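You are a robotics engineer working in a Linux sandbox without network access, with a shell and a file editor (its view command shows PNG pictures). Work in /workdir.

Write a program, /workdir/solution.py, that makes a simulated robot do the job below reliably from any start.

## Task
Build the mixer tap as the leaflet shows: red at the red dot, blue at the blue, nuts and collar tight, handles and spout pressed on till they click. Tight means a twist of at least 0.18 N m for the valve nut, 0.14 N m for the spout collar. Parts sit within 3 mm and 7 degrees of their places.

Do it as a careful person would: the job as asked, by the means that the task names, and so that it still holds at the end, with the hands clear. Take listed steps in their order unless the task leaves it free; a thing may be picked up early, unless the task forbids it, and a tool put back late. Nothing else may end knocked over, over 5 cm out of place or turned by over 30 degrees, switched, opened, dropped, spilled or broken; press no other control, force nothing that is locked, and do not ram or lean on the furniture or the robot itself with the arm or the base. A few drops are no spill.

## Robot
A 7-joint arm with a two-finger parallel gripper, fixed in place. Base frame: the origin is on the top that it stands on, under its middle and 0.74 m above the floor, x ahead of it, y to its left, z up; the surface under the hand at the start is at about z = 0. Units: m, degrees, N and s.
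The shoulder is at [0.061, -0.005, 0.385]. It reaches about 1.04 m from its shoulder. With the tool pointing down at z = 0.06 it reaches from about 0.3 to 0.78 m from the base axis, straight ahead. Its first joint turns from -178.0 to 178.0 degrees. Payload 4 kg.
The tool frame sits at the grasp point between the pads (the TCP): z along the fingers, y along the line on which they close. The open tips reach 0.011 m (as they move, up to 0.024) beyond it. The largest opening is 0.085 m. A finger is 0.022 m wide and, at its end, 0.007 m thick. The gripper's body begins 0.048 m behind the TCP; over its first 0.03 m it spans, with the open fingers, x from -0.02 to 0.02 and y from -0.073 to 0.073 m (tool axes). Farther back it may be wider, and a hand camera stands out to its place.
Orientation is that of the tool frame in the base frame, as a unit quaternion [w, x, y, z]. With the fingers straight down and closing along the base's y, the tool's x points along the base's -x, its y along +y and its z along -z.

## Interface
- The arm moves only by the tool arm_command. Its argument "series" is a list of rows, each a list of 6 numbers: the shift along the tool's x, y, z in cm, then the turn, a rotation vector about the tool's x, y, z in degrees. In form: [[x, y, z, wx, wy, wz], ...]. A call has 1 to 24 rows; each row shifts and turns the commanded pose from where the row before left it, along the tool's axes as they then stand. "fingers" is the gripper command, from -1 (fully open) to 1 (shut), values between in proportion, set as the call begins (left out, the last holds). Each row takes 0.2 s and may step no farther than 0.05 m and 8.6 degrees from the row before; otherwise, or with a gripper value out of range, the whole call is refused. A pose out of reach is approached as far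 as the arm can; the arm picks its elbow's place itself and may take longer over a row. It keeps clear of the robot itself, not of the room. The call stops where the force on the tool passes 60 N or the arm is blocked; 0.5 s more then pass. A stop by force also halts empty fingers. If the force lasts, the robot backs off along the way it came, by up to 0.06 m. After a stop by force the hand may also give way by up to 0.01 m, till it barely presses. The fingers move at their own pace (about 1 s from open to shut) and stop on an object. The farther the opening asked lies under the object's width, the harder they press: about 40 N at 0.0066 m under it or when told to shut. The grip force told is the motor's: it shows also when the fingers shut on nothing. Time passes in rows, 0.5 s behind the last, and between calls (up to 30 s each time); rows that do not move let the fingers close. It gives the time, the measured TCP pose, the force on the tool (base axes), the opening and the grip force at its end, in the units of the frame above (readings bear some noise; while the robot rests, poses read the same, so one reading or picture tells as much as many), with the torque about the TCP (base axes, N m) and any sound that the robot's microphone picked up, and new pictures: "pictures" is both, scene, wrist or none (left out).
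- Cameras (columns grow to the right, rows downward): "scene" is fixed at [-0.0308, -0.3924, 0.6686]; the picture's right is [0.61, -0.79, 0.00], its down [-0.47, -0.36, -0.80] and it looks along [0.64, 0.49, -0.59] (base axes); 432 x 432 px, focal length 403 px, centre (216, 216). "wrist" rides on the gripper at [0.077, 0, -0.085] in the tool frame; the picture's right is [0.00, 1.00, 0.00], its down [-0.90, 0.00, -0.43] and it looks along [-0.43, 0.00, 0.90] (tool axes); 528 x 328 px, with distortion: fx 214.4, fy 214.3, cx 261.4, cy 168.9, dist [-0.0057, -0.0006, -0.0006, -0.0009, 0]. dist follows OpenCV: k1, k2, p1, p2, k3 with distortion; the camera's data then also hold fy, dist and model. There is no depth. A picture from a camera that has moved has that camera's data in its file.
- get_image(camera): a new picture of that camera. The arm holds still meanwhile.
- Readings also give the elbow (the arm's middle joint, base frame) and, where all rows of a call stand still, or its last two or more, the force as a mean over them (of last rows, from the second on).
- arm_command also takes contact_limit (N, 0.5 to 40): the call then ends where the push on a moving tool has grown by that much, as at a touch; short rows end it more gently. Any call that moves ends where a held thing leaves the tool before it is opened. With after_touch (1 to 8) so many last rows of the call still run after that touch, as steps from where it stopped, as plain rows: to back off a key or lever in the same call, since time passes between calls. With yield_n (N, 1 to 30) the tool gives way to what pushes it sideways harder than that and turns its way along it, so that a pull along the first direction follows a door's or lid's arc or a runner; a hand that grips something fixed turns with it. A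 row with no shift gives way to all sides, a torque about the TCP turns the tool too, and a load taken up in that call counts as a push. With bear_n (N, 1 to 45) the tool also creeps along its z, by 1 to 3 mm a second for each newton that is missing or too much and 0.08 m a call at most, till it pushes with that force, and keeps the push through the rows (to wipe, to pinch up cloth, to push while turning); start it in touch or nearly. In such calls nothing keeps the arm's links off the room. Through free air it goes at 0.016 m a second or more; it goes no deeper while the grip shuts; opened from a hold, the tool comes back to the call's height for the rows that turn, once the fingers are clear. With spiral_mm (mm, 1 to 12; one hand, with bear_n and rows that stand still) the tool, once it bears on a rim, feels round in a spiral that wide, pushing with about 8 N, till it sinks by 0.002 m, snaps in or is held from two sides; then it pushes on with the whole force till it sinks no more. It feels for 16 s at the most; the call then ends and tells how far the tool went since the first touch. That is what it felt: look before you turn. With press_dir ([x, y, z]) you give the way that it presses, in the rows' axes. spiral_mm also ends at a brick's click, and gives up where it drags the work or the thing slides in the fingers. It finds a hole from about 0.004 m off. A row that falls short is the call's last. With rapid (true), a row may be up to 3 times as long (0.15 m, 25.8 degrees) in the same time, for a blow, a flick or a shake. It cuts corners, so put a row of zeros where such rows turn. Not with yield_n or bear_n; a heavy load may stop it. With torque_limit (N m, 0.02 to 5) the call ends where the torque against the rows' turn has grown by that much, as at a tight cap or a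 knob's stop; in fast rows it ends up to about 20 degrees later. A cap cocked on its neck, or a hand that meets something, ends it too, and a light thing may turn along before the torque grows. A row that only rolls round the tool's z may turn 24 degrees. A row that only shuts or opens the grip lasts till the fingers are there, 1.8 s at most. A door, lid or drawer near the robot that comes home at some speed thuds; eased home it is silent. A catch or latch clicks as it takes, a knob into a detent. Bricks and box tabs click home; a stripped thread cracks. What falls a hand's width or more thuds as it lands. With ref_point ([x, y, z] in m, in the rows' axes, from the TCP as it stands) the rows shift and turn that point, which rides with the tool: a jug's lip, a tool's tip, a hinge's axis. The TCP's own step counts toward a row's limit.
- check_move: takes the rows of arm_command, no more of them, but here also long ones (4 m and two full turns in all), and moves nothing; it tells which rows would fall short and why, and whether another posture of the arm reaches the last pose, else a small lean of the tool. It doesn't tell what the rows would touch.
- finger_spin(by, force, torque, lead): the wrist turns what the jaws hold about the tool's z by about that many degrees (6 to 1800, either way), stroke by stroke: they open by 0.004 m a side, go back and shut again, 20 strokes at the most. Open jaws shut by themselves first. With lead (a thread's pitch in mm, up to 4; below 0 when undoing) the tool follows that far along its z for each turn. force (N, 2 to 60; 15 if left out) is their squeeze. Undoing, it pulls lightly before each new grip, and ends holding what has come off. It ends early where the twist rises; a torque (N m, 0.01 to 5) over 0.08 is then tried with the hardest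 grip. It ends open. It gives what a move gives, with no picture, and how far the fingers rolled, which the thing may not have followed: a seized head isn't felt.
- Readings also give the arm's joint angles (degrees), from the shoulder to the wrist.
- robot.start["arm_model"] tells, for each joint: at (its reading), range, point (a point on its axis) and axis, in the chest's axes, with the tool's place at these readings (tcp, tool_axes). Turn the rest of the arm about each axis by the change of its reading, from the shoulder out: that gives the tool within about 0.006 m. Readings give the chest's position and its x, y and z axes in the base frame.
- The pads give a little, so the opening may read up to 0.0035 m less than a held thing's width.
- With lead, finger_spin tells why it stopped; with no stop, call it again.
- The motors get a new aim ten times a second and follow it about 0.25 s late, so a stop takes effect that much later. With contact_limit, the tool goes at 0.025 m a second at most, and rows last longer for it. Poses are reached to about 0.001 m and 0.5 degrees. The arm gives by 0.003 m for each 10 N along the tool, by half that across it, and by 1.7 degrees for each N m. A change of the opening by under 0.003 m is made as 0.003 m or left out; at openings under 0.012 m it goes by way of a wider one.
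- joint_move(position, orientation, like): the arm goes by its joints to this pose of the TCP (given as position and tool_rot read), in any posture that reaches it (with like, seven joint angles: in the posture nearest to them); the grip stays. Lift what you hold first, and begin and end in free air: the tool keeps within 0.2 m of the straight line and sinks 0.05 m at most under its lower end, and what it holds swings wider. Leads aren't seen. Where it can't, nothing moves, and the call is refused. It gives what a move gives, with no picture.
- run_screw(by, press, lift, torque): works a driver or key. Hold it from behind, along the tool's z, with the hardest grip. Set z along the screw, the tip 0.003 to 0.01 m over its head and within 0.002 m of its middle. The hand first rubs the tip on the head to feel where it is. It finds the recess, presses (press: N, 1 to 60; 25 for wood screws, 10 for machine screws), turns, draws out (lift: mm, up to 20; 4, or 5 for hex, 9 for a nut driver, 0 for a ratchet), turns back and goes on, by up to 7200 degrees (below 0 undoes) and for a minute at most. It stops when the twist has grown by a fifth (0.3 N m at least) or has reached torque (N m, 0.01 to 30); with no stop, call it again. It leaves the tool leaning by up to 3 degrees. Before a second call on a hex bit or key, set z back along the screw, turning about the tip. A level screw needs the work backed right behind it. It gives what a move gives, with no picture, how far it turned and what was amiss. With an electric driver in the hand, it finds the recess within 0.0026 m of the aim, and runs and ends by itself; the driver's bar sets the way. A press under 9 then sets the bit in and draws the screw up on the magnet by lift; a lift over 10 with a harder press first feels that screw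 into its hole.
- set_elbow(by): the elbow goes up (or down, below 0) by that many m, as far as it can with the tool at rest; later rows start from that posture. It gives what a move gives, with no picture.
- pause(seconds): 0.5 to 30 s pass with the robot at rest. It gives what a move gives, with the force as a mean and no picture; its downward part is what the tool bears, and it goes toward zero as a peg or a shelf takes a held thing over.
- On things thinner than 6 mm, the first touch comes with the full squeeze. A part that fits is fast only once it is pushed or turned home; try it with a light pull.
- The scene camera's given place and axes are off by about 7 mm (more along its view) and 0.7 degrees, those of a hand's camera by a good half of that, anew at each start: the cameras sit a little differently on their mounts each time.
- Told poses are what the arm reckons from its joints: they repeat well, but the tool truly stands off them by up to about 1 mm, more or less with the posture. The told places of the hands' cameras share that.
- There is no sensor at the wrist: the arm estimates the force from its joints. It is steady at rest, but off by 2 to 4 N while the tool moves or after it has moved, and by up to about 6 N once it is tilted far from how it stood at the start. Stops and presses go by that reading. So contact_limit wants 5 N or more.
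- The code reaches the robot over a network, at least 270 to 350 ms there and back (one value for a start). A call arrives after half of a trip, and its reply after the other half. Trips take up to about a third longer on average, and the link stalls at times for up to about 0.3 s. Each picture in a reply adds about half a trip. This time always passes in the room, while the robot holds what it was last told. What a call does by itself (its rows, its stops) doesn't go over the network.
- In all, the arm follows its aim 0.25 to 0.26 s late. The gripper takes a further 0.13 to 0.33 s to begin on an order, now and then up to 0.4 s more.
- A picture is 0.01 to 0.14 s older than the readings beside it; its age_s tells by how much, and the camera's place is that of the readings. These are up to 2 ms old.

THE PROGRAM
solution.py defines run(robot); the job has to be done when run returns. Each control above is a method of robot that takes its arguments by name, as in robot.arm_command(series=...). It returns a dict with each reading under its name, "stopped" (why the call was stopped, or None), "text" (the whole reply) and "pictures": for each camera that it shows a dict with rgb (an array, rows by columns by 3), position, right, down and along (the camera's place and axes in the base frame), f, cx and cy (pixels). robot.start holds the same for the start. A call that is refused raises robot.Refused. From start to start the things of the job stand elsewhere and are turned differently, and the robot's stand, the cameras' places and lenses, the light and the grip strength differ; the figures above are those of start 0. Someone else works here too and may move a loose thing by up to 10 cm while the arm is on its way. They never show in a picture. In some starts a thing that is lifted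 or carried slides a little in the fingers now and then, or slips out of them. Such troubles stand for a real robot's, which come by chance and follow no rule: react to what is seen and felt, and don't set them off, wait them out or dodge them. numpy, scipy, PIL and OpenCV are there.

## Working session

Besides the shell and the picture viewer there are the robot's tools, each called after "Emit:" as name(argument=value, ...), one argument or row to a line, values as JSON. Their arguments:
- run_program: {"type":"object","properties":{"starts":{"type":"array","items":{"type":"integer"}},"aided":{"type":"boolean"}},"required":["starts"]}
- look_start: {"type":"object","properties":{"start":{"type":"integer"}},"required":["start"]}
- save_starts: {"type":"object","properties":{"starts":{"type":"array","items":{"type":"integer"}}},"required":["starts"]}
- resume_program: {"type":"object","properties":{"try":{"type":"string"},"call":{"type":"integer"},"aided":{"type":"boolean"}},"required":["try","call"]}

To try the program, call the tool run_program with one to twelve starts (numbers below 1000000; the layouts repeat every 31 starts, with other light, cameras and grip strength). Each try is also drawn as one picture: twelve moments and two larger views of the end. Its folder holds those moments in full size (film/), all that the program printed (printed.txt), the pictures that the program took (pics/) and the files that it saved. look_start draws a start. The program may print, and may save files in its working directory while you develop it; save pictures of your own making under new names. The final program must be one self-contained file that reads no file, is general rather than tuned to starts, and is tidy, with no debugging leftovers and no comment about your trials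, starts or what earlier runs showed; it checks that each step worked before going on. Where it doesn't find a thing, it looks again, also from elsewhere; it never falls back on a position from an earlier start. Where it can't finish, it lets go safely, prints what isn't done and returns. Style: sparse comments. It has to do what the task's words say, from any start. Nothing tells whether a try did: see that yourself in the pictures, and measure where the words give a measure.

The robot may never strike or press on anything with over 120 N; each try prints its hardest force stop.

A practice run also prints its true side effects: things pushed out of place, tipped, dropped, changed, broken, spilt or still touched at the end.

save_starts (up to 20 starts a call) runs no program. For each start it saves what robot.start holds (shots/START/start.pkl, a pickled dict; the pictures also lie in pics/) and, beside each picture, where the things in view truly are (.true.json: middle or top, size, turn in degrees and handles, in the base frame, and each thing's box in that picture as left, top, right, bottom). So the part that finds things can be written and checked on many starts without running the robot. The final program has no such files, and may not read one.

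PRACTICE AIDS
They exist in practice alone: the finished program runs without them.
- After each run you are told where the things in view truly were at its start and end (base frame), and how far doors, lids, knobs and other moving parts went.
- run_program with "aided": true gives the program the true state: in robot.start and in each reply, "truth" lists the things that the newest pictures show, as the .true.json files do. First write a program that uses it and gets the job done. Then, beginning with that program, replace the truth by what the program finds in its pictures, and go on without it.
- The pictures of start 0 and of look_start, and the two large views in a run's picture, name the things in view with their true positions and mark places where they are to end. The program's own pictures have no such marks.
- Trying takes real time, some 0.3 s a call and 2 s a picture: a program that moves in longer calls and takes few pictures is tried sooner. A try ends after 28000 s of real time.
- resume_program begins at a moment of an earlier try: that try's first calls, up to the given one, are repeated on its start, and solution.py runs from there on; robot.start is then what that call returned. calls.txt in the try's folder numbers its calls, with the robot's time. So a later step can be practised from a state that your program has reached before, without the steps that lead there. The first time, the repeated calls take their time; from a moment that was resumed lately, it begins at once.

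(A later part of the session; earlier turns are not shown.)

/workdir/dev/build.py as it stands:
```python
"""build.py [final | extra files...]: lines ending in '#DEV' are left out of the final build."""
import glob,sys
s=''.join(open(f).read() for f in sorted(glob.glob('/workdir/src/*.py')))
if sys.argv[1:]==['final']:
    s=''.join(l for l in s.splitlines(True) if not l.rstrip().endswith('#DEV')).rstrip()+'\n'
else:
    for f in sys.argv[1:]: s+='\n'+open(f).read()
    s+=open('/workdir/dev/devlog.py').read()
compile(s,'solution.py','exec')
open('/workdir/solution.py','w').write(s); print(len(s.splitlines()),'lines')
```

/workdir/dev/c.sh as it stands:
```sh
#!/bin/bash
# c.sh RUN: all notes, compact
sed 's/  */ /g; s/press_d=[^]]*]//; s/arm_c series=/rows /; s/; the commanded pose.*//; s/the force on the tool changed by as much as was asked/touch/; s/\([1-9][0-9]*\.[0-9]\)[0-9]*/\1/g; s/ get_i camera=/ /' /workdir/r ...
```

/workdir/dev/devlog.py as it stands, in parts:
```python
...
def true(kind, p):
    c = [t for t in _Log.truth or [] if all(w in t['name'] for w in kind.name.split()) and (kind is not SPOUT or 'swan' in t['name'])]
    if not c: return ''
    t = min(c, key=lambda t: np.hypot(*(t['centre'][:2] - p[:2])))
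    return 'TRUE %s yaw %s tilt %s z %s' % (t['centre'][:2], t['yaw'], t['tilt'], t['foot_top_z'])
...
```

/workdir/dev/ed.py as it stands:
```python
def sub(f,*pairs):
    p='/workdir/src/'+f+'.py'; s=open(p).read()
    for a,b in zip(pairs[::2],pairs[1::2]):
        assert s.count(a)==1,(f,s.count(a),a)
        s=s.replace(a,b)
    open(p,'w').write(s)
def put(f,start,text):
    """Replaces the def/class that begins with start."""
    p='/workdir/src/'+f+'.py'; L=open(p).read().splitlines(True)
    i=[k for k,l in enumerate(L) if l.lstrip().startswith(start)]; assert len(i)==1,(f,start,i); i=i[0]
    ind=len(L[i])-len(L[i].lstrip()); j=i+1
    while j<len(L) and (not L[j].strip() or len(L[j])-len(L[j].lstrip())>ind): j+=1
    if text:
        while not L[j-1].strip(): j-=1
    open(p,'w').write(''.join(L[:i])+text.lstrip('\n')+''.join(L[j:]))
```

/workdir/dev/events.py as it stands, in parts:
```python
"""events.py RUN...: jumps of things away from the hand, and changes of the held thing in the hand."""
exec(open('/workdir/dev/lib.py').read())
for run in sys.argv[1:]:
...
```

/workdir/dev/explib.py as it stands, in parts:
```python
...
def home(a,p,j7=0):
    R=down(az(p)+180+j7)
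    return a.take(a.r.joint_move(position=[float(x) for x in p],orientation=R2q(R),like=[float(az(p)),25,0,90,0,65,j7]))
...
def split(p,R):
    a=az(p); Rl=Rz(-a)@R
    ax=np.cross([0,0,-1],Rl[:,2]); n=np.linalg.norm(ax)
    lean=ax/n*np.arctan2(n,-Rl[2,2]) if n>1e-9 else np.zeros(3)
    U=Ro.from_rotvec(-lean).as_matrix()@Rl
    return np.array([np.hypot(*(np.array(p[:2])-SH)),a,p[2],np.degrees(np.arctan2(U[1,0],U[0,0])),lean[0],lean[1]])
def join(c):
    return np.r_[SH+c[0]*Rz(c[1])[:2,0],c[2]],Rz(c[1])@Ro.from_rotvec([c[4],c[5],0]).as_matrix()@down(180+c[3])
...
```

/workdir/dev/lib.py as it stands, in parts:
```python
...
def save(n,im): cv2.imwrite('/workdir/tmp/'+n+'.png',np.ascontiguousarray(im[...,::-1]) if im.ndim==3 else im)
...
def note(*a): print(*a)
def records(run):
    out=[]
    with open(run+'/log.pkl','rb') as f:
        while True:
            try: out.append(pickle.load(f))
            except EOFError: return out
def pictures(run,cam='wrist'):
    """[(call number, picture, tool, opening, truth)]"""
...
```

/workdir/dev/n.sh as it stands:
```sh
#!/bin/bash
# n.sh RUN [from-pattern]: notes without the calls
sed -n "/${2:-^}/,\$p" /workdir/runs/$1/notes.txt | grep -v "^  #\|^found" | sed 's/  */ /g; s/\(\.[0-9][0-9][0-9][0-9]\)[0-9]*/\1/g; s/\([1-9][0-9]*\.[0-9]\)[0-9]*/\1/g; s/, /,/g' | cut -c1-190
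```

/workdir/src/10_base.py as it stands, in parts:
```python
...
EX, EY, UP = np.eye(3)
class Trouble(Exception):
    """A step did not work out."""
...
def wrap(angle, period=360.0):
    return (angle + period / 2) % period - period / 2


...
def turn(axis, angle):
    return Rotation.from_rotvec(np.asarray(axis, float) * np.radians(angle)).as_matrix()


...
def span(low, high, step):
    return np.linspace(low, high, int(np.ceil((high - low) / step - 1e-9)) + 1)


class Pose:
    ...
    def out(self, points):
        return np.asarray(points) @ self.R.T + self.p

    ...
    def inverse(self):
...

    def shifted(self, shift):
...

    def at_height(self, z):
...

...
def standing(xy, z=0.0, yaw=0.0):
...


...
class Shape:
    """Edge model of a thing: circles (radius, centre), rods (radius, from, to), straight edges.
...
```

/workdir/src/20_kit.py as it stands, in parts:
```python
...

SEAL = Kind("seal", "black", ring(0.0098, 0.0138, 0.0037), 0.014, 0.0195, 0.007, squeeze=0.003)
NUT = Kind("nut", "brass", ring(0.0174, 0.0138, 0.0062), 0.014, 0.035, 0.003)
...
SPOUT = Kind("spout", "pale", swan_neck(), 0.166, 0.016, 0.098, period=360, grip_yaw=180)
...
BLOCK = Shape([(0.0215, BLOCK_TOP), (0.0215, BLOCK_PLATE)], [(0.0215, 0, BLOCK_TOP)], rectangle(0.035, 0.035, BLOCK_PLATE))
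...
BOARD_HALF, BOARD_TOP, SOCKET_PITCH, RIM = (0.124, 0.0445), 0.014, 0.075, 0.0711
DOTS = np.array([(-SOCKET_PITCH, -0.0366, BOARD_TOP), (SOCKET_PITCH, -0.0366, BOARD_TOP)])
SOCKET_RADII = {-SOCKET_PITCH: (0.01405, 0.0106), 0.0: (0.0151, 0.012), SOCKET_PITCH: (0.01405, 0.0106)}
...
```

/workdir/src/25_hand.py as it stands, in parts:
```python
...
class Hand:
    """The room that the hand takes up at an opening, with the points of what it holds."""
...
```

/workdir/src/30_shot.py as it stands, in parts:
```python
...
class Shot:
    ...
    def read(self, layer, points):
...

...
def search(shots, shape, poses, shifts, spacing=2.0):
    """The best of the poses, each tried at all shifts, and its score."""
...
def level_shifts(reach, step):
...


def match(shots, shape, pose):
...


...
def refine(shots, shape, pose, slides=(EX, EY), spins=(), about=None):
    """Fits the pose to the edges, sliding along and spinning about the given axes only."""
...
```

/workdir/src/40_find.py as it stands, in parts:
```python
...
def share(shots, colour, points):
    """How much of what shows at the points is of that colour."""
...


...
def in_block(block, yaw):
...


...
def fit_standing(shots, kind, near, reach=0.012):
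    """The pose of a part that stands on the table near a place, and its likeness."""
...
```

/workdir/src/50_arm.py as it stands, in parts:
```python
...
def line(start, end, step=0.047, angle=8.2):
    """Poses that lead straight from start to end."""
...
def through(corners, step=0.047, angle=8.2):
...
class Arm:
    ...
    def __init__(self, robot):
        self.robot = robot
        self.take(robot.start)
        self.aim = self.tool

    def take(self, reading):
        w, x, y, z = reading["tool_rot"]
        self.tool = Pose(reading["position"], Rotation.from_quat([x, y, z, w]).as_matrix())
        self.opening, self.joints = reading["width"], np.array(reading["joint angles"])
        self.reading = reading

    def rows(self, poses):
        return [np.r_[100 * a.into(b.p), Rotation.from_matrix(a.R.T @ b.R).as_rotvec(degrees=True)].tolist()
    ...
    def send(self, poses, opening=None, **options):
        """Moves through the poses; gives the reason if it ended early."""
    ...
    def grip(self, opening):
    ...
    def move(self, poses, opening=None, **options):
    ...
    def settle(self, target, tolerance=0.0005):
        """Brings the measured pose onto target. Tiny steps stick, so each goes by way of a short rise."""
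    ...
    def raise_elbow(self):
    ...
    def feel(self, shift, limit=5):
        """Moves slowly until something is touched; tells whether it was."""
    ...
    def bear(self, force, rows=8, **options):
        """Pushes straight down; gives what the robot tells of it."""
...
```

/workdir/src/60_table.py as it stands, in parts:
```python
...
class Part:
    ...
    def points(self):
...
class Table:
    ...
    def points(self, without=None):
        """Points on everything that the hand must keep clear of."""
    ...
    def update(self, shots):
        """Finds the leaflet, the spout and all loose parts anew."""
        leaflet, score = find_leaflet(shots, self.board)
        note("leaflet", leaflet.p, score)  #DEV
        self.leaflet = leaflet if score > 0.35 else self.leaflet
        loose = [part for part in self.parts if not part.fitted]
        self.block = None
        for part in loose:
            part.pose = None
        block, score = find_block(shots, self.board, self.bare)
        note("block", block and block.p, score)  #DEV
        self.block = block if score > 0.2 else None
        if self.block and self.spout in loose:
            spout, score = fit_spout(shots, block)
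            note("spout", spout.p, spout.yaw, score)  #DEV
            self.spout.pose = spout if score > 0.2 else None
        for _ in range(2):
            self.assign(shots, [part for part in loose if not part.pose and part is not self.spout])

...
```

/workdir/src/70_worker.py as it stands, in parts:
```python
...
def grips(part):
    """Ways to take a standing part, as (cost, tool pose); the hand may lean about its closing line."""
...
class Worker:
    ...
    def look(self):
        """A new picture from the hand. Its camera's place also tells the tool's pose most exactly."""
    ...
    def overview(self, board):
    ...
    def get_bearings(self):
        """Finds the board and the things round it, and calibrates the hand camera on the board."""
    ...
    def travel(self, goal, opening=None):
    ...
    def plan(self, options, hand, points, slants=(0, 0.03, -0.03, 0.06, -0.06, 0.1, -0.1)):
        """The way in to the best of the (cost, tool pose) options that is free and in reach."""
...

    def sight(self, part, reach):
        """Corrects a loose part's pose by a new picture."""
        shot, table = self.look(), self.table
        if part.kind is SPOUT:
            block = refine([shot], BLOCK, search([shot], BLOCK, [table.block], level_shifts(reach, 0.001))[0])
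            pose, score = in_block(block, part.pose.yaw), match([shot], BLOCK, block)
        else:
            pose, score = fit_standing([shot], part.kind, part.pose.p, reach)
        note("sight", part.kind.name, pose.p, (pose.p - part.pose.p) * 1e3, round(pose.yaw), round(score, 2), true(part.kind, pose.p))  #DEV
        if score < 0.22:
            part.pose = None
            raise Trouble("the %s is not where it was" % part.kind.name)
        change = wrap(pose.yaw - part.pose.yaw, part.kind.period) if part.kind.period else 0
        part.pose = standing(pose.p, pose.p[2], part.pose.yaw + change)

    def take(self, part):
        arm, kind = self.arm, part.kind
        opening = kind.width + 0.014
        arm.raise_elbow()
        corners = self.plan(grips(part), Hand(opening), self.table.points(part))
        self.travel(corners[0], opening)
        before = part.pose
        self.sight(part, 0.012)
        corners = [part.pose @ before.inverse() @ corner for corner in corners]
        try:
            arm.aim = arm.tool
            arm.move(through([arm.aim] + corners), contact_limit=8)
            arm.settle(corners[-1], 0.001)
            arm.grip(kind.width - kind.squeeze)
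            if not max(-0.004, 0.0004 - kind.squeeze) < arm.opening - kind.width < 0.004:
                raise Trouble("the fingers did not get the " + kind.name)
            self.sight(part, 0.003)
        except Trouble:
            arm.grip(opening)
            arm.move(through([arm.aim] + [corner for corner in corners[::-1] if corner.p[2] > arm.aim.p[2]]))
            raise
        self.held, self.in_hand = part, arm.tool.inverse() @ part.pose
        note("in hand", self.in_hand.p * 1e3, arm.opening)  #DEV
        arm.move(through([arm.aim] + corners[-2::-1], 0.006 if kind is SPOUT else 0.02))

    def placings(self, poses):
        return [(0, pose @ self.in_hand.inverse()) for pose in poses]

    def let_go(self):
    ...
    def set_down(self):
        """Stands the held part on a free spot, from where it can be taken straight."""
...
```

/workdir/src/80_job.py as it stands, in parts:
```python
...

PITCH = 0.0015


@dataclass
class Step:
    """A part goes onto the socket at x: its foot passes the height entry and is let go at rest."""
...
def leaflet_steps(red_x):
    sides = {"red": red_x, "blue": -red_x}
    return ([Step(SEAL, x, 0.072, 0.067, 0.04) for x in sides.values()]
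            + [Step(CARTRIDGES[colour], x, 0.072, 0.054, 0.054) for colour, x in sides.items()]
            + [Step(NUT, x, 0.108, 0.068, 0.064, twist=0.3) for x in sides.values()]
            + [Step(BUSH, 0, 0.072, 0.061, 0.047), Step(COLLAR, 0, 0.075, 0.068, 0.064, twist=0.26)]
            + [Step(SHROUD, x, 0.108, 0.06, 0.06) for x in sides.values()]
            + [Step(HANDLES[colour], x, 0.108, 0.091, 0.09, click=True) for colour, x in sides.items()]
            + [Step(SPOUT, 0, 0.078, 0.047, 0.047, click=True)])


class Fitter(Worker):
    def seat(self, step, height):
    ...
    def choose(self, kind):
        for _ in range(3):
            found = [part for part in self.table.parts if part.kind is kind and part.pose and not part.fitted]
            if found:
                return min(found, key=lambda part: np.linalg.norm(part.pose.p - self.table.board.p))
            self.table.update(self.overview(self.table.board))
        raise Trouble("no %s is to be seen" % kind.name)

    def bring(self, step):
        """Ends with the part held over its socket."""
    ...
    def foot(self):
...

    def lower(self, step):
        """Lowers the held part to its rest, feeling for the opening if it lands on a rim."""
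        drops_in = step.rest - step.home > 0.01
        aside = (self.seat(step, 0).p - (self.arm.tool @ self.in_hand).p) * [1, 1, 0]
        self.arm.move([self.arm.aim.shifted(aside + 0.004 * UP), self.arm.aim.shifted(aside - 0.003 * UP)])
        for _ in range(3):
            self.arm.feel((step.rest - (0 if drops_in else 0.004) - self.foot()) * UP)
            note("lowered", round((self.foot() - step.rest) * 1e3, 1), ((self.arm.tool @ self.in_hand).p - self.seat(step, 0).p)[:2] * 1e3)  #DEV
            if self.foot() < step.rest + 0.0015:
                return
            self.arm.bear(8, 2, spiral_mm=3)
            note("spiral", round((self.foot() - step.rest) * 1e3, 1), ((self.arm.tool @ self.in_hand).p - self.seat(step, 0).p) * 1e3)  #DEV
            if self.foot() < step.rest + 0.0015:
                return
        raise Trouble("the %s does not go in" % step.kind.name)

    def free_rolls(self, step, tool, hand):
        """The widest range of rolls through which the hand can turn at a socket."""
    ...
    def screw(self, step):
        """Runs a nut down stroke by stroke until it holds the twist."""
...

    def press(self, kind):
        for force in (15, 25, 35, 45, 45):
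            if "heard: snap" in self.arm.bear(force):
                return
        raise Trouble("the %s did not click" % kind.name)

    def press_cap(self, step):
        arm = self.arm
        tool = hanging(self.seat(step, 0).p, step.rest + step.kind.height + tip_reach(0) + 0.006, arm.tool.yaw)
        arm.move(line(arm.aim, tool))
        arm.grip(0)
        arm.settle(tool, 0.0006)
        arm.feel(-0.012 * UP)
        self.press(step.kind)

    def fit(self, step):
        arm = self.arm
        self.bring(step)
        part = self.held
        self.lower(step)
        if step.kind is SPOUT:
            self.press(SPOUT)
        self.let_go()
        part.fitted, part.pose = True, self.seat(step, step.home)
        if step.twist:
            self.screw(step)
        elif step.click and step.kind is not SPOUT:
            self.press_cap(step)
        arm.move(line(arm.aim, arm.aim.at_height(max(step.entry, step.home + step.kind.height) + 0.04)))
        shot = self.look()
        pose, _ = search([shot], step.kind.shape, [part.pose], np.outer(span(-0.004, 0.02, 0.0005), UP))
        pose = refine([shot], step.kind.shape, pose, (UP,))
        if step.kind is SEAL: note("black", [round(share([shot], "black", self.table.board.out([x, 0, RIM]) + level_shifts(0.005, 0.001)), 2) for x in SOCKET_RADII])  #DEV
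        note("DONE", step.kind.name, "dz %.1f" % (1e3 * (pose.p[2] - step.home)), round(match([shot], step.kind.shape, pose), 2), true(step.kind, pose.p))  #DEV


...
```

```bash
cd /workdir && mkdir -p bak && cp -r src bak/src_015 && cat > tmp/e.py <<'E'
exec(open('dev/ed.py').read())
sub('20_kit','0.014, 0.0195, 0.007, squeeze=0.003)','0.014, 0.019, 0.007)')
sub('50_arm','''        self.robot = robot
        self.take(robot.start)''','''        self.robot, self.clicks = robot, 0
        self.take(robot.start)''',
'''        self.reading = reading
''','''        self.reading = reading
        self.clicks += any("snap" in row for row in reading["text"].splitlines() if row.startswith("heard"))
''')
put('70_worker','def sight','''
    def sight(self, part, reach):
        """A loose part's pose by a new picture; None if it is not within reach of where it was."""
        shot, table = self.look(), self.table
        if part.kind is SPOUT:
            block = refine([shot], BLOCK, search([shot], BLOCK, [table.block], level_shifts(reach, 0.001))[0])
            pose, score = in_block(block, part.pose.yaw), match([shot], BLOCK, block)
        else:
            pose, score = fit_standing([shot], part.kind, part.pose.p, reach)
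        note("sight", part.kind.name, pose.p, (pose.p - part.pose.p) * 1e3, round(pose.yaw), round(score, 2), true(part.kind, pose.p))  #DEV
        change = wrap(pose.yaw - part.pose.yaw, part.kind.period) if part.kind.period else 0
        return standing(pose.p, pose.p[2], part.pose.yaw + change) if score > 0.25 else None

    def feels(self, kind):
        """Whether the fingers have stopped on a thing of that width."""
        return -0.5 * kind.squeeze < self.arm.opening - kind.width < 0.008
''')
put('70_worker','def take','''
    def take(self, part):
        arm, kind = self.arm, part.kind
        opening = kind.width + 0.014
        arm.raise_elbow()
        corners = self.plan(grips(part), Hand(opening), self.table.points(part))
        self.travel(corners[0], opening)
        before, part.pose = part.pose, self.sight(part, 0.012)
        if not part.pose:
            raise Trouble("the %s is not where it was" % kind.name)
        corners = [part.pose @ before.inverse() @ corner for corner in corners]
        try:
            arm.aim = arm.tool
            arm.move(through([arm.aim] + corners), contact_limit=8)
            arm.settle(corners[-1], 0.001)
            arm.grip(kind.width - kind.squeeze)
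            if not self.feels(kind):
                raise Trouble("the fingers did not get the " + kind.name)
        except Trouble:
            arm.grip(opening)
            arm.move(through([arm.aim] + [corner for corner in corners[::-1] if corner.p[2] > arm.aim.p[2]]))
            raise
        gripped = self.sight(part, 0.003) or part.pose
        self.held, self.in_hand = part, arm.tool.inverse() @ Pose(gripped.p, part.pose.R)
        note("in hand", self.in_hand.p * 1e3, arm.opening)  #DEV
        arm.move(through([arm.aim] + corners[-2::-1], 0.006 if kind is SPOUT else 0.02))
''')
s=open('src/80_job.py').read()
s=s[:s.index('    def fit(self, step)')]+'''    def in_place(self, step):
        """Whether a new picture shows the part at home."""
        shot, shape = self.look(), step.kind.shape
        if step.kind is SEAL:
            mouth = self.seat(step, RIM)
            _, clear = search([shot], Shape([(r, 0) for r in SOCKET_RADII[step.x]]), [mouth], level_shifts(0.001, 0.0005))
            note("seal check %.2f %.2f" % (clear, share([shot], "black", mouth.p + level_shifts(0.005, 0.001))), true(SEAL, mouth.p))  #DEV
            return clear > 0.6 and share([shot], "black", mouth.p + level_shifts(0.005, 0.001)) > 0.6
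        pose, _ = search([shot], shape, [self.seat(step, step.home)], np.outer(span(-0.004, 0.02, 0.0005), UP))
        pose = refine([shot], shape, pose, (UP,))
        note("check", step.kind.name, "dz %.1f" % (1e3 * (pose.p[2] - step.home)), round(match([shot], shape, pose), 2), true(step.kind, pose.p))  #DEV
        return abs(pose.p[2] - step.home) < 0.003 and match([shot], shape, pose) > 0.25

    def fit(self, step):
        arm = self.arm
        self.bring(step)
        part, clicks = self.held, arm.clicks
        self.lower(step)
        if step.kind is SPOUT:
            self.press(SPOUT, clicks)
        self.let_go()
        part.fitted, part.pose = True, self.seat(step, step.home)
        if step.twist:
            self.screw(step)
        elif step.click and step.kind is not SPOUT:
            self.press_cap(step, clicks)
        arm.move(line(arm.aim, arm.aim.at_height(max(step.entry, step.home + step.kind.height) + 0.04)))
        self.in_place(step)

    def empty_hand(self):
        self.arm.aim = self.arm.tool
        self.arm.send([self.arm.aim] * 4)
        if self.held and self.feels(self.held.kind):
            self.set_down()
        self.held = None


def run(robot):
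    fitter = Fitter(robot)
    shots = fitter.get_bearings()
    left, right = (share(shots, "red", dot) - share(shots, "blue", dot) for dot in fitter.table.board.out(DOTS))
    for step in leaflet_steps(-SOCKET_PITCH if left > right else SOCKET_PITCH):
        note("STEP", step.kind.name, step.x)  #DEV
        for attempt in range(5):
            count = sum(part.fitted for part in fitter.table.parts)
            try:
                fitter.fit(step)
                break
            except Trouble as trouble:
                note("TROUBLE", trouble)  #DEV
                fitter.look(); robot.get_image(camera="scene")
                if attempt == 4 or count != sum(part.fitted for part in fitter.table.parts) or "to be seen" in str(trouble) or (fitter.held and step.kind is SPOUT and "left" not in str(trouble)):
                    print("not done:", step.kind.name, trouble)
                    return
                fitter.empty_hand()
                fitter.table.update(fitter.overview(fitter.table.board))
    print("done")
'''
open('src/80_job.py','w').write(s)
sub('80_job','PITCH = 0.0015\n','''PITCH = 0.0015
PROBES = sorted((0.0009 * np.array([x + y % 2 / 2, 0.87 * y, 0]) for x in range(-4, 5) for y in range(-2, 3)),
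                key=lambda offset: np.hypot(offset[0] / 1.6, offset[1]))[:21]
''','Step(SEAL, x, 0.072, 0.067, 0.04)','Step(SEAL, x, 0.072, 0.0655, 0.04)',
'def press_cap(self, step):','def press_cap(self, step, clicks):','        self.press(step.kind)\n','        self.press(step.kind, clicks)\n',
'''        for _ in range(3):
            found = [part''','''        for _ in range(2):
            found = [part''')
put('80_job','def lower','''
    def lower(self, step):
        """Lowers the held part to its rest; where it lands on a rim, it is lifted and tried a little aside."""
        arm = self.arm
        beyond = 0 if step.rest - step.home > 0.01 else 0.004
        centred = arm.aim.shifted(self.seat(step, 0).p - (arm.tool @ self.in_hand).p)
        height = arm.aim.p[2] - 0.003
        for offset in PROBES:
            over = centred.shifted(turn(UP, arm.tool.yaw) @ offset * (2 if step.kind is SPOUT else 1)).at_height(height)
            arm.move([arm.aim.at_height(height + 0.005), over.shifted(0.005 * UP), over])
            arm.feel((step.rest - beyond - self.foot()) * UP)
            note("lowered", round((self.foot() - step.rest) * 1e3, 1), (((arm.tool @ self.in_hand).p - self.seat(step, 0).p) @ turn(UP, arm.tool.yaw))[:2] * 1e3)  #DEV
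            if self.foot() < step.rest + 0.002:
                return
            height = arm.tool.p[2] + 0.003
        raise Trouble("the %s does not go in" % step.kind.name)
''')
put('80_job','def press(','''
    def press(self, kind, clicks):
        """Pushes harder and harder until one more click has been heard."""
        for force in (15, 25, 35, 45, 45):
            self.arm.bear(force)
            if self.arm.clicks > clicks:
                note("click at", force)  #DEV
                return
        raise Trouble("the %s did not click" % kind.name)
''')
E
python tmp/e.py && python dev/build.py && python - <<'E'
exec(open('/workdir/dev/lib.py').read())
r=records('/workdir/runs/015_start0')
print('text' in r[0][3])
print([repr(d['text'][-420:]) for n,name,kw,d in r if 'heard' in d.get('text','')][0])
E
```

```text
1317 lines
True
" [0.003, 0.924, 0.382, 0.0]\nforce: [-3.2, -2.8, 25.4]\nmean force: [-2.88, -2.56, 24.63]\nft_torque: [-0.1, 0.4, 0.07]\nwidth: 0.0\ngrasp_force: 30.1\njoint angles: [23.6, 39.9, -11.6, 106.7, 13.5, 34.8, 1.2]\nelbow: [0.3079, 0.1019, 0.709]\njoints allow a turn about the tool's z of: [250.0, -220.0]\nchest position: [-0.0, -0.0, 0.3848]\nchest axes: [[1.0, 0.0, 0.0004], [0.0, 1.0, 0.0002], [-0.0004, -0.0002, 1.0]]\nheard: snap"
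```

Emit:
run_program(
  starts=[3,4,5,6,7,9,10,11,12,13,18,30],
  aided=true,
)

```text
start 3: the simulator could not run this start; take another

start 4: the program ran to its end; ended at 927 s after 455 calls; force stops 0; side effects: none; picture: runs/017_start4/film.png
truly, at the start (base frame, m): seat seal middle [0.14, 0.235, 0.007], turned -34.0 degrees; red cartridge middle [0.624, 0.02, 0.027], turned -159.0 degrees; valve shroud middle [0.415, -0.037, 0.014], turned -100.0 degrees; seat seal middle [0.566, 0.09, 0.007], turned -154.0 degrees; blue cartridge middle [0.42, 0.101, 0.027], turned -175.0 degrees; valve shroud middle [0.746, 0.245, 0.014], turned 61.0 degrees; spout bush middle [0.289, 0.238, 0.014], turned 176.0 degrees; valve nut middle [0.214, 0.211, 0.007], turned 154.0 degrees; red tap handle middle [0.288, 0.344, 0.014], turned -14.0 degrees; valve nut middle [0.865, 0.259, 0.007], turned -19.0 degrees; blue tap handle middle [0.62, 0.28, 0.014], turned -92.0 degrees; spout collar middle [0.364, 0.281, 0.007], turned 28.0 degrees; swan spout middle [0.415, 0.308, 0.089], turned -62.0 degrees; leaflet middle [0.423, 0.512, 0.133], turned -1.0 degrees; spout block middle [0.457, 0.33, 0.024], turned 28.0 degrees
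truly, at the end (base frame, m): valve shroud middle [0.386, 0.18, 0.074], turned -60.0 degrees; valve shroud middle [0.536, 0.18, 0.074], turned 61.0 degrees; red tap handle middle [0.386, 0.18, 0.104], turned 0.0 degrees; blue tap handle middle [0.535, 0.18, 0.104], turned -91.0 degrees; spout collar middle [0.46, 0.18, 0.071], turned -84.0 degrees; swan spout middle [0.461, 0.134, 0.129], turned 1.0 degrees; spout block middle [0.457, 0.331, 0.024], turned 29.0 degrees; leaflet middle [0.423, 0.512, 0.133], turned -1.0 degrees
done

start 5: the simulator could not run this start; take another

start 6: the simulator could not run this start; take another

start 7: the program ran to its end; ended at 1077 s after 503 calls; force stops 0; side effects: none; picture: runs/017_start7/film.png
truly, at the start (base frame, m): seat seal middle [0.479, 0.14, 0.007], turned 11.0 degrees; red cartridge middle [0.428, 0.457, 0.027], turned -178.0 degrees; valve shroud middle [0.11, 0.407, 0.014], turned -62.0 degrees; seat seal middle [0.39, 0.132, 0.007], turned -72.0 degrees; blue cartridge middle [0.504, 0.337, 0.027], turned 34.0 degrees; valve shroud middle [0.839, 0.157, 0.014], turned -45.0 degrees; spout bush middle [0.479, 0.178, 0.014], turned 174.0 degrees; valve nut middle [0.238, 0.168, 0.007], turned 77.0 degrees; red tap handle middle [0.242, 0.376, 0.014], turned -79.0 degrees; valve nut middle [0.641, 0.057, 0.007], turned -16.0 degrees; blue tap handle middle [0.665, 0.317, 0.014], turned 28.0 degrees; spout collar middle [0.346, 0.426, 0.007], turned 118.0 degrees; swan spout middle [0.498, 0.4, 0.089], turned -90.0 degrees; leaflet middle [0.44, 0.601, 0.133], turned 2.0 degrees
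truly, at the end (base frame, m): valve shroud middle [0.385, 0.28, 0.074], turned -102.0 degrees; valve shroud middle [0.536, 0.28, 0.074], turned -7.0 degrees; red tap handle middle [0.385, 0.28, 0.104], turned -90.0 degrees; blue tap handle middle [0.535, 0.279, 0.104], turned 90.0 degrees; spout collar middle [0.46, 0.28, 0.071], turned 99.0 degrees; swan spout middle [0.46, 0.234, 0.129], turned 0.0 degrees; spout block middle [0.546, 0.4, 0.024], turned 0.0 degrees; leaflet middle [0.44, 0.601, 0.133], turned 2.0 degrees
done

start 9: the program ran to its end; ended at 866 s after 404 calls; force stops 0; side effects: none; picture: runs/017_start9/film.png
truly, at the start (base frame, m): seat seal middle [0.671, 0.15, 0.007], turned -69.0 degrees; red cartridge middle [0.555, 0.365, 0.027], turned 28.0 degrees; valve shroud middle [0.804, 0.357, 0.014], turned 155.0 degrees; seat seal middle [0.636, 0.334, 0.007], turned -133.0 degrees; blue cartridge middle [0.731, 0.436, 0.027], turned 79.0 degrees; valve shroud middle [0.269, 0.242, 0.014], turned 83.0 degrees; spout bush middle [0.541, 0.305, 0.014], turned 10.0 degrees; valve nut middle [0.815, 0.257, 0.007], turned 37.0 degrees; red tap handle middle [0.821, 0.125, 0.014], turned -111.0 degrees; valve nut middle [0.2, 0.278, 0.007], turned 29.0 degrees; blue tap handle middle [0.365, 0.055, 0.014], turned -122.0 degrees; spout collar middle [0.64, 0.075, 0.007], turned 170.0 degrees; swan spout middle [0.583, 0.085, 0.089], turned 80.0 degrees; spout block middle [0.537, 0.094, 0.024], turned 170.0 degrees
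truly, at the end (base frame, m): red cartridge middle [0.666, 0.22, 0.081], turned 8.0 degrees; valve shroud middle [0.804, 0.357, 0.014], turned 155.0 degrees; blue cartridge middle [0.516, 0.22, 0.081], turned 79.0 degrees; valve shroud middle [0.269, 0.242, 0.014], turned 83.0 degrees; spout bush middle [0.59, 0.22, 0.061], turned -27.0 degrees; valve nut middle [0.665, 0.22, 0.071], turned 7.0 degrees; red tap handle middle [0.821, 0.125, 0.014], turned -111.0 degrees; valve nut middle [0.515, 0.22, 0.071], turned -51.0 degrees; blue tap handle middle [0.365, 0.055, 0.014], turned -122.0 degrees; spout collar middle [0.64, 0.075, 0.007], turned 170.0 degrees; swan spout middle [0.583, 0.085, 0.089], turned 80.0 degrees; leaflet middle [0.668, -0.086, 0.133], turned 175.0 degrees; spout block middle [0.537, 0.094, 0.024], turned 170.0 degrees
not done: collar no free way for the hand

start 10: the simulator could not run this start; take another

start 11: the simulator could not run this start; take another

start 12: the simulator could not run this start; take another

start 13: the program ran to its end; ended at 1186 s after 565 calls; force stops 0; side effects: spout block was pushed out of place; picture: runs/017_start13/film.png
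truly, at the start (base frame, m): seat seal middle [0.401, 0.642, 0.007], turned -148.0 degrees; red cartridge middle [-0.074, 0.289, 0.027], turned -103.0 degrees; valve shroud middle [0.131, 0.568, 0.014], turned 54.0 degrees; seat seal middle [0.384, 0.487, 0.007], turned -47.0 degrees; blue cartridge middle [0.493, 0.622, 0.027], turned -142.0 degrees; valve shroud middle [0.049, 0.528, 0.014], turned -138.0 degrees; spout bush middle [0.272, 0.592, 0.014], turned -120.0 degrees; valve nut middle [0.206, 0.751, 0.007], turned 71.0 degrees; red tap handle middle [0.457, 0.532, 0.014], turned 180.0 degrees; valve nut middle [0.08, 0.437, 0.007], turned 10.0 degrees; blue tap handle middle [0.099, 0.343, 0.014], turned -32.0 degrees; spout collar middle [0.292, 0.39, 0.007], turned -140.0 degrees; swan spout middle [0.248, 0.353, 0.089], turned 130.0 degrees; leaflet middle [0.433, 0.247, 0.133], turned -134.0 degrees; spout block middle [0.212, 0.322, 0.024], turned -140.0 degrees
truly, at the end (base frame, m): valve shroud middle [0.315, 0.556, 0.074], turned 39.0 degrees; valve shroud middle [0.209, 0.45, 0.074], turned -154.0 degrees; spout bush middle [0.262, 0.502, 0.061], turned 164.0 degrees; red tap handle middle [0.314, 0.555, 0.104], turned -135.0 degrees; blue tap handle middle [0.209, 0.449, 0.104], turned -45.0 degrees; spout collar middle [0.262, 0.502, 0.071], turned -113.0 degrees; swan spout middle [0.116, 0.31, 0.021], turned 41.0 degrees; leaflet middle [0.433, 0.247, 0.133], turned -134.0 degrees; spout block middle [0.196, 0.311, 0.031], turned 35.0 degrees
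not done: spout no spout is to be seen

start 18: the program did not end by itself; ended at 39 s after 24 calls; force stops 0; side effects: none; picture: runs/017_start18/film.png
truly, at the start (base frame, m): seat seal middle [0.332, 0.263, 0.007], turned 100.0 degrees; red cartridge middle [0.587, 0.401, 0.027], turned 20.0 degrees; valve shroud middle [0.431, 0.133, 0.014], turned -107.0 degrees; seat seal middle [0.732, 0.186, 0.007], turned -167.0 degrees; blue cartridge middle [0.487, 0.063, 0.027], turned -127.0 degrees; valve shroud middle [0.835, 0.433, 0.014], turned -71.0 degrees; spout bush middle [0.495, 0.307, 0.014], turned 84.0 degrees; valve nut middle [0.34, 0.101, 0.007], turned 90.0 degrees; red tap handle middle [0.381, 0.325, 0.014], turned 96.0 degrees; valve nut middle [0.874, 0.061, 0.007], turned -166.0 degrees; blue tap handle middle [0.745, 0.112, 0.014], turned 55.0 degrees; spout collar middle [0.554, 0.345, 0.007], turned 2.0 degrees; swan spout middle [0.611, 0.347, 0.089], turned -88.0 degrees
truly, at the end (base frame, m): seat seal middle [0.332, 0.263, 0.007], turned 100.0 degrees; red cartridge middle [0.587, 0.401, 0.027], turned 20.0 degrees; valve shroud middle [0.431, 0.133, 0.014], turned -107.0 degrees; seat seal middle [0.732, 0.186, 0.007], turned -167.0 degrees; blue cartridge middle [0.487, 0.063, 0.027], turned -127.0 degrees; valve shroud middle [0.835, 0.433, 0.014], turned -71.0 degrees; spout bush middle [0.495, 0.307, 0.014], turned 84.0 degrees; valve nut middle [0.34, 0.101, 0.007], turned 90.0 degrees; red tap handle middle [0.381, 0.325, 0.014], turned 96.0 degrees; valve nut middle [0.874, 0.061, 0.007], turned -166.0 degrees; blue tap handle middle [0.745, 0.112, 0.014], turned 55.0 degrees; spout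 collar middle [0.554, 0.345, 0.007], turned 2.0 degrees; swan spout middle [0.611, 0.347, 0.089], turned -88.0 degrees; leaflet middle [0.531, 0.554, 0.133], turned 4.0 degrees

start 30: the simulator could not run this start; take another
```

```bash
cd /workdir; ls -d runs/017*; tail -3 runs/017_start18/notes.txt | cut -c1-200; cat runs/017_start18/printed.txt | tail -5; free -m; cat /sys/fs/cgroup/memory.max /sys/fs/cgroup/memory.events 2>/dev/null; df -h /workdir | tail -1; python dev/events.py 017_start{4,7,9,13}
```

```text
runs/017_start10
runs/017_start11
runs/017_start12
runs/017_start13
runs/017_start18
runs/017_start3
runs/017_start30
runs/017_start4
runs/017_start5
runs/017_start6
runs/017_start7
runs/017_start9
leaflet [0.5368 0.4566 0.    ] 0.820220730350232
block [0.6584 0.3484 0.    ] 0.5055987831537221
spout [0.6575 0.3476 0.006 ] -178.04018089098986 0.4525195603856736
               total        used        free      shared  buff/cache   available
Mem:            3984         338        3590          13         277        3646
Swap:              0           0           0
/dev/vda        252G  2.2G   80G   3% /
== 017_start4
73 moved seat seal [0.541 0.057 0.007] by 0.041 yaw -71.0 tilt 0 [0.0, 0.014]
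206 moved valve nut [0.64  0.02  0.007] by 0.328 yaw -110.0 tilt 0 [0.0, 0.014]
287 moved spout collar [0.544 0.06  0.007] by 0.285 yaw -109.0 tilt 0 [0.0, 0.014]
366 moved valve shroud [0.563 0.04  0.014] by 0.167 yaw -85.0 tilt 0 [0.0, 0.027]
== 017_start7
63 moved seat seal [0.353 0.213 0.007] by 0.089 yaw -65.0 tilt 0 [0.0, 0.014]
152 moved valve nut [0.519 0.1   0.007] by 0.129 yaw 47.0 tilt 0 [0.0, 0.014]
398 LEFT [0.6364 0.1604 0.0887] 6 stopped in row 6: 
399 moved valve shroud [0.663 0.16  0.014] by 0.176 yaw -26.0 tilt 0 [0.0, 0.027]
== 017_start9
104 moved blue cartridge [0.61  0.341 0.027] by 0.154 yaw 80.0 tilt 0 [0.0, 0.054]
134 moved valve nut [0.57  0.399 0.007] by 0.283 yaw 52.0 tilt 0 [0.0, 0.014]
== 017_start13
48 moved seat seal [0.371 0.388 0.007] by 0.100 yaw -28.0 tilt 0 [0.0, 0.014]
161 moved blue cartridge [0.234 0.673 0.027] by 0.264 yaw -127.0 tilt 0 [0.0, 0.054]
244 moved valve nut [0.19  0.686 0.007] by 0.067 yaw 70.0 tilt 0 [0.0, 0.014]
305 moved spout bush [0.021 0.433 0.014] by 0.297 yaw -164.0 tilt 0 [0.0, 0.027]
346 moved blue tap handle [0.118 0.356 0.014] by 0.023 yaw -98.0 tilt 0 [0.0, 0.028]
346 moved spout collar [0.006 0.45  0.007] by 0.292 yaw -77.0 tilt 0 [0.0, 0.014]
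346 moved swan spout [0.116 0.31  0.021] by 0.155 yaw 41.0 tilt 100 [-0.005, 0.046]
346 moved spout block [0.196 0.311 0.031] by 0.021 yaw 35.0 tilt 101 [-0.008, 0.07]
427 LEFT [0.0487 0.5279 0.0882] 4 stopped in row 4: 
428 moved valve shroud [0.039 0.527 0.014] by 0.010 yaw -139.0 tilt 0 [0.0, 0.027]
```

```bash
cd /workdir && cat > dev/s.py <<'E'
"""s.py RUN...: one line for each step."""
import sys,re
for run in sys.argv[1:]:
    out='== '+run
    for l in open(f'/workdir/runs/{run}/notes.txt'):
        w=l.split()
        if l.startswith('STEP'): out+='\n'+' '.join(w[1:-1])[:8]+':'
        elif l.startswith('plan') and float(w[2])>3: out+=f' plan{w[2]}/{w[4]}'
        elif l.startswith('in hand'): out+=' T'
        elif l.startswith('hold'):
            m=re.search(r'\] (\S+) best (\S+) at (\S+)',l)
            if float(m[1])<0.9*float(m[2]): out+=f' hold({m[1]},{m[2]}@{m[3]})'
        elif l.startswith('lowered'): out+=' L'+w[1]
        elif l.startswith('stroke'): out+='s'
        elif l.startswith('twists'): last=re.sub(r'\s+',' ',l[7:l.index(']')+1]); out+='t'
        elif l.startswith('click'): out+=' click'+w[2]
        elif l.startswith('seal check'): out+=' chk '+' '.join(w[2:4])
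        elif l.startswith('check'):
            if out[-1]=='t': out+=last
            out+=' chk '+' '.join(re.search(r'dz (\S+) (\S+)',l).groups())
        elif l.startswith(('TROUBLE','Traceback','cpu','SAY')): out+=' <'+l.strip()[:90].replace('TROUBLE ','')+'>'
        elif 'heard' in l and 'snap' not in l: out+=' '+w[0]+l[l.index('heard'):].strip()[:30]
        elif 'REFUSED' in l: out+=' '+l.strip()[:80]
    print(out)
E
python dev/s.py 017_start{4,7,9,13}; bash dev/c.sh 017_start13 | sed -n '/^STEP spout/,/TROUBLE/p' | head -20 | cut -c1-200
```

```text
== 017_start4
seal: T L0.9 chk 0.77 0.83
seal: plan3.6/13.8 T T L4.2 L-0.0 chk 0.73 0.80
red cart: T L-0.6 chk -0.7 0.48
blue car: T L-0.3 chk -0.5 0.57
nut: T L0.5ssssssssstst[0.33 0.43 0.76] chk -0.1 0.66
nut: plan3.4/14.0 T T L0.3ssssssst[0.73 0.56 0.56] chk -0.8 0.73
bush: T L-0.5 chk -0.3 0.69
collar: plan5.6/12.3 T T L0.8ssstsssssst[0.75 0.84 0.62] chk 0.3 0.58
shroud: T hold(0.22,0.39@1.8) T L-0.1 chk -0.2 0.34
shroud: T hold(0.39,0.47@-1.4) L0.1 chk -0.8 0.48
red hand: T L-0.3 click15 chk 0.1 0.67
blue han: T L-0.0 click25 chk 1.2 0.61
spout: T L-0.8 click25 chk -1.7 0.72 <cpu 117>
== 017_start7
seal: T L-0.2 chk 0.81 0.83
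seal: <the fingers did not get the seal> T L-0.5 chk 0.82 0.76
red cart: T L-0.7 chk -0.2 0.58
blue car: plan3.3/13.6 T L-0.5 chk -1.1 0.66
nut: T T L0.4ssstsssst[0.75 0.73 0.5 ] chk -1.2 0.76
nut: T L0.4stssssssst[0.61 0.79 0.64] chk 0.6 0.69
bush: T L0.1 chk 1.8 0.71
collar: T L1.0ssssssststsst[0.17 0.4 0.35] chk -0.1 0.61
shroud: T L-0.0 chk 0.9 0.44
shroud: T <stopped in row 6: the held thing left the tool; the commanded pose is now the meas> T L48.1 L-0.1 chk -2.0 0.34
red hand: T L-0.3 click25 chk 0.6 0.67
blue han: T L-0.0 click25 chk 1.1 0.71
spout: T L-0.9 click15 chk -8.4 0.77 <cpu 132>
== 017_start9
seal: T L0.4 chk 0.82 0.87
seal: T L3.9 L0.0 chk 0.83 0.81
red cart: T L-0.3 chk -1.7 0.57
blue car: T T L-0.4 chk -1.2 0.68
nut: T T L0.5ssssssst[0.59 0.69 0.56] chk 0.2 0.7
nut: T L0.7sssssstst[0.87 0.73 0.71] chk 0.6 0.67
bush: T L10.9 L9.8 L10.7 L10.6 L9.2 L10.5 L9.7 L10.5 L10.4 L10.6 L8.8 L10.5 L10.5 L10.5 L9.4 L10.6 L0.9 chk 0.2 0.71
collar: <no free way for the hand> <no free way for the hand> <no free way for the hand> <no free way for the hand> <no free way for the hand> <cpu 134>
== 017_start13
seal: <the fingers did not get the seal> T L0.4 chk 0.83 0.82
seal: T L5.1 L4.3 L5.4 L4.1 L4.5 L5.2 L5.7 L4.0 L6.2 L0.0 chk 0.83 0.89
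red cart: T L0.2 chk -1.5 0.58
blue car: T hold(0.26,0.39@5.0) T L-0.5 chk -1.1 0.7
nut: T L1.1ssssssst[0.58 0.54 0.47] chk 0.8 0.72
nut: T T L0.4sssssst[0.67 0.7 0.53] chk -1.3 0.76
bush: plan5.4/5.9 T T L10.9 L10.8 L10.8 L10.8 L9.3 L10.8 L0.5 chk -0.1 0.69
collar: plan3.9/14.0 T T L0.7sstsssstst[-0.08 0.65 0.46] chk 0.6 0.7
shroud: T L-0.3 chk 0.6 0.39
shroud: T <stopped in row 4: the held thing left the tool; the commanded pose is now the meas> T L-0.0 chk -0.1 0.41
red hand: T L-0.1 click35 chk 1.7 0.67
blue han: T L-0.5 click25 chk 0.3 0.77
spout: <no spout is to be seen> <cpu 151>
STEP spout 0
 #515 rows 1 1083.1 [0.2081,0.4489,0.1637] [-0.8,-0.9,-0.4] 0.0 33.4 tz 0.1 j[61,41,-16,99,16,42,4] 
 #516 rows 7 fingers=-1.0 1087.0 [0.3854,0.5853,0.3097] [-0.6,-0.4,-0.3] 0.0851 0.2 tz -0.08 j[55,60,-28,30,23,93,67] 
 #517 wrist 
 #518 rows 4 fingers=-1.0 1090.4 [0.2722,0.6354,0.3094] [0.8,-0.2,-0.9] 0.0851 0.1 tz 0.12 j[66,60,-26,29,23,94,57] 
 #519 wrist 
 #520 rows 4 fingers=-1.0 1093.1 [0.1473,0.6142,0.3098] [0.0,-0.5,-0.4] 0.0851 0.0 tz 0.15 j[71,50,-27,51,21,82,42] 
 #521 wrist 
 #522 rows 7 fingers=-1.0 1097.0 [-0.0285,0.4389,0.31] [-0.3,-1.1,-0.6] 0.0851 0.1 tz 0.06 j[80,28,-32,94,16,63,19] 
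 #523 wrist 
 #524 rows 5 fingers=-1.0 1099.9 [0.0839,0.3247,0.3101] [-0.3,-0.4,0.7] 0.0851 0.0 tz 0.03 j[56,12,-34,115,8,56,40] 
 #525 wrist 
 #526 rows 7 fingers=-1.0 1103.8 [0.2872,0.4741,0.3122] [0.0,-0.4,-0.7] 0.0851 0.1 tz -0.02 j[49,36,-28,77,17,70,58] 
 #527 wrist 
 #528 rows 23 fingers=-1.0 1111.0 [0.2341,0.5303,0.3096] [-0.5,-1.0,0.4] 0.0851 0.1 tz 0.05 j[80,38,15,70,-10,73,-110] 
 #529 wrist 
 #530 rows 7 fingers=-1.0 1114.7 [0.0839,0.3256,0.3098] [-0.2,0.1,0.4] 0.0851 0.0 tz 0.1 j[88,9,2,116,0,55,-130] 
 #531 wrist 
 #532 rows 5 fingers=-1.0 1118.2 [0.206,0.2266,0.3101] [-0.6,0.1,0.0] 0.0851 0.1 tz -0.04 j[69,2,12,124,0,54,-101] 
 #533 wrist 
```

```bash
cd /workdir && dmesg 2>/dev/null | grep -i "killed process" | tail -2 | cut -c1-200; bash dev/c.sh 017_start13 | sed -n '/^STEP collar/,/#346/p' | cut -c1-200; bash dev/n.sh 017_start13 | sed -n '/^STEP seal -*0.075/,/STEP red/p' | tail -17 | cut -c1-130;  bash dev/n.sh 017_start9 | sed -n '/^STEP bush/,/STEP coll/p' | cut -c1-130
```

```text
STEP collar 0
 #330 check series=16 every row is in reach
plan cost 3.9 gap 14.0 [ 0.4625 58.7 0.0269 -28.7 19.2 35.0] [0. 0. 0.06]
 #331 rows 2 707.0 [0.2633,0.5007,0.1796] [-0.5,-0.9,-1.1] 0.0358 0.1 tz 0.28 j[69,44,3,84,-3,52,0] 
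 #332 rows 11 fingers=-0.235 710.6 [0.3005,0.3954,0.0868] [0.1,0.1,0.6] 0.0531 0.0 tz 0.05 j[52,71,6,57,-17,91,-13] 
 #333 wrist 
sight collar [0.2914 0.3893 0. ] [-0.2202 -1.3 0. ] 0 0.52 TRUE [0.292, 0.39] yaw -140.0 tilt 0 z [0.0, 0.014]
 #334 rows 4 contact=8 714.9 [0.2997,0.394,0.027] [0.1,-1.2,1.0] 0.0531 0.0 tz -0.15 j[52,77,5,55,-17,87,-12] 
 #335 rows 1 fingers=0.376 716.7 [0.2996,0.3941,0.0269] [-0.2,-1.0,0.6] 0.0384 42.1 tz -0.07 j[52,77,5,55,-17,87,-12] 
 #336 wrist 
sight collar [0.2891 0.3874 0. ] [-2.2 -1.8 0. ] 0 0.64 TRUE [0.292, 0.39] yaw -139.0 tilt 0 z [0.0, 0.014]
in hand [ 7.8 0.6341 28.8] 0.0384
 #337 rows 4 719.3 [0.2994,0.3939,0.087] [-0.2,-1.0,-0.4] 0.0384 41.7 tz -0.08 j[52,71,5,58,-17,90,-13] 
 #338 check series=19 every row is in reach
plan cost 1.2 gap 14.0 [ 0.4614 96.7 0.0272 -6.8 4.8 39.7] [0. 0. 0.06]
 #339 rows 16 724.5 [0.0054,0.4591,0.0876] [-0.4,0.9,-0.8] 0.0381 42.0 tz -0.13 j[93,73,-4,52,0,95,-6] 
 #340 rows 2 725.9 [0.0056,0.4584,0.0391] [-0.7,0.0,-0.6] 0.0381 41.8 tz -0.18 j[93,78,-4,50,0,92,-5] 
 #341 rows 5 contact=5 727.8 [0.0056,0.4589,0.0273] [-0.4,-1.1,2.8] 0.0381 42.0 tz -0.07 j[93,80,-4,48,0,92,-6] 
 #342 rows 1 fingers=-0.235 729.4 [0.0053,0.4588,0.0248] [-0.2,-0.7,0.1] 0.0531 0.0 tz -0.07 j[93,80,-4,49,0,91,-6] 
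 #343 rows 3 731.0 [0.0059,0.4584,0.0879] [-0.4,0.3,-2.0] 0.0531 0.1 tz -0.03 j[93,73,-4,52,0,94,-6] 
 #344 check series=9 every row is in reach
plan cost 1.2 gap 14.0 [ 0.4495 96.8 0.0256 3.1 0. -0. ] [0. 0. 0.06]
 #345 rows 6 fingers=-0.235 735.3 [0.006,0.446,0.0853] [0.2,-0.5,0.0] 0.0531 0.0 tz 0.1 j[93,47,-5,106,8,27,-4] 
 #346 wrist 
sight seal [0.4006 0.6422 0. ] [-0.3769 -0.0984 0. ] 0 0.85 TRUE [0.401,0.642] yaw -148.0 tilt 0 z [0.0,0.014]
sight seal [0.3999 0.6429 0. ] [-0.7066 0.6093 0. ] 0 0.53 TRUE [0.401,0.643] yaw -148.0 tilt 0 z [0.0,0.014]
in hand [-1.3 -0.622 31.6] 0.0163
plan cost 1.2 gap 14.0 [ 0.4715 71.7 0.0972 3.1 0.1781 -5.0] [0. 0. 0.06]
hold [ 0.2731 -0.0668 0. ] 0.28 best 0.28 at -0.2 0.0163 [0.2079 0.4486 0.0804] TRUE [0.209,0.449] yaw -133.0 tilt 0 z [0.081,0.09
lowered 5.1 [1.1 0.4119]
lowered 4.3 [0.4267 0.0814]
lowered 5.4 [ 1.6 -0.127 ]
lowered 4.1 [ 0.7508 -0.3487]
lowered 4.5 [0.7603 0.3793]
lowered 5.2 [ 1.8 -0.7377]
lowered 5.7 [1.7 1.0]
lowered 4.0 [0.4445 0.3971]
lowered 6.2 [3.3 0.675 ]
lowered 0.0 [ 0.2945 -0.5763]
seal check 0.83 0.89 TRUE [0.208,0.45] yaw -149.0 tilt 0 z [0.04,0.054]
STEP red cartridge -0.075
STEP bush 0
plan cost 1.2 gap 14.0 [ 0.5699 32.3 0.038 17.6 0. -0. ] [0. 0. 0.06]
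sight bush [0.541 0.3054 0. ] [-0.2455 0.1388 0. ] 0 0.87 TRUE [0.541,0.305] yaw 10.0 tilt 0 z [0.0,0.027]
sight bush [0.5376 0.3075 0. ] [-3.3 2.0 0. ] 0 0.55 TRUE [0.54,0.305] yaw 10.0 tilt 0 z [0.0,0.027]
in hand [-0.5133 -3.4 38.0] 0.022
plan cost 1.2 gap 14.0 [ 0.5747 22.2 0.099 -2.4 0.0837 0.23 ] [0. 0. 0.06]
hold [-0.1298 0.37 0. ] 0.44 best 0.44 at -0.2 0.022 [0.5905 0.2205 0.0789] TRUE [0.592,0.217] yaw -20.0 tilt 0 z [0.079,0.106]
lowered 10.9 [0.7358 0.5106]
lowered 9.8 [0.1776 1.6]
lowered 10.7 [1.0 0.1857]
lowered 10.6 [ 0.3678 -0.2067]
lowered 9.2 [0.4325 2.0]
lowered 10.5 [ 1. -0.2244]
lowered 9.7 [0.5965 1.9]
lowered 10.5 [-1.0 0.6042]
lowered 10.4 [2.7 0.5173]
lowered 10.6 [-0.4479 -0.3618]
lowered 8.8 [-0.1673 2.4]
lowered 10.5 [ 2.0 -0.6902]
lowered 10.5 [1.9 0.7024]
lowered 10.5 [ 0.9227 -1.0]
lowered 9.4 [0.6678 2.1]
lowered 10.6 [-1.4 -0.2088]
lowered 0.9 [-0.7946 2.9]
check bush dz 0.2 0.71 TRUE [0.59,0.22] yaw -27.0 tilt 0 z [0.047,0.074]
STEP collar 0
```

```bash
cd /workdir && cat > tmp/v.py <<'E'
exec(open('dev/lib.py').read())
w=[p for p in pictures('runs/017_start13') if 325<p[0]<347]
print([p[0] for p in w])
ims=[p[1]['rgb'] for p in w[-3:]]
s=pictures('runs/017_start9','scene')[-1][1]['rgb']; s13=pictures('runs/017_start13','scene')[0][1]['rgb']
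w9=pictures('runs/017_start9')
top=np.hstack(ims); bot=np.zeros((432,top.shape[1],3),np.uint8); bot[:,:432]=s13; bot[:,432:864]=s; bot[:328,900:1428]=w9[-2][1]['rgb']
save('a',np.vstack([top,bot]))
E
python tmp/v.py
```

```text
[329, 333, 336, 346]
```

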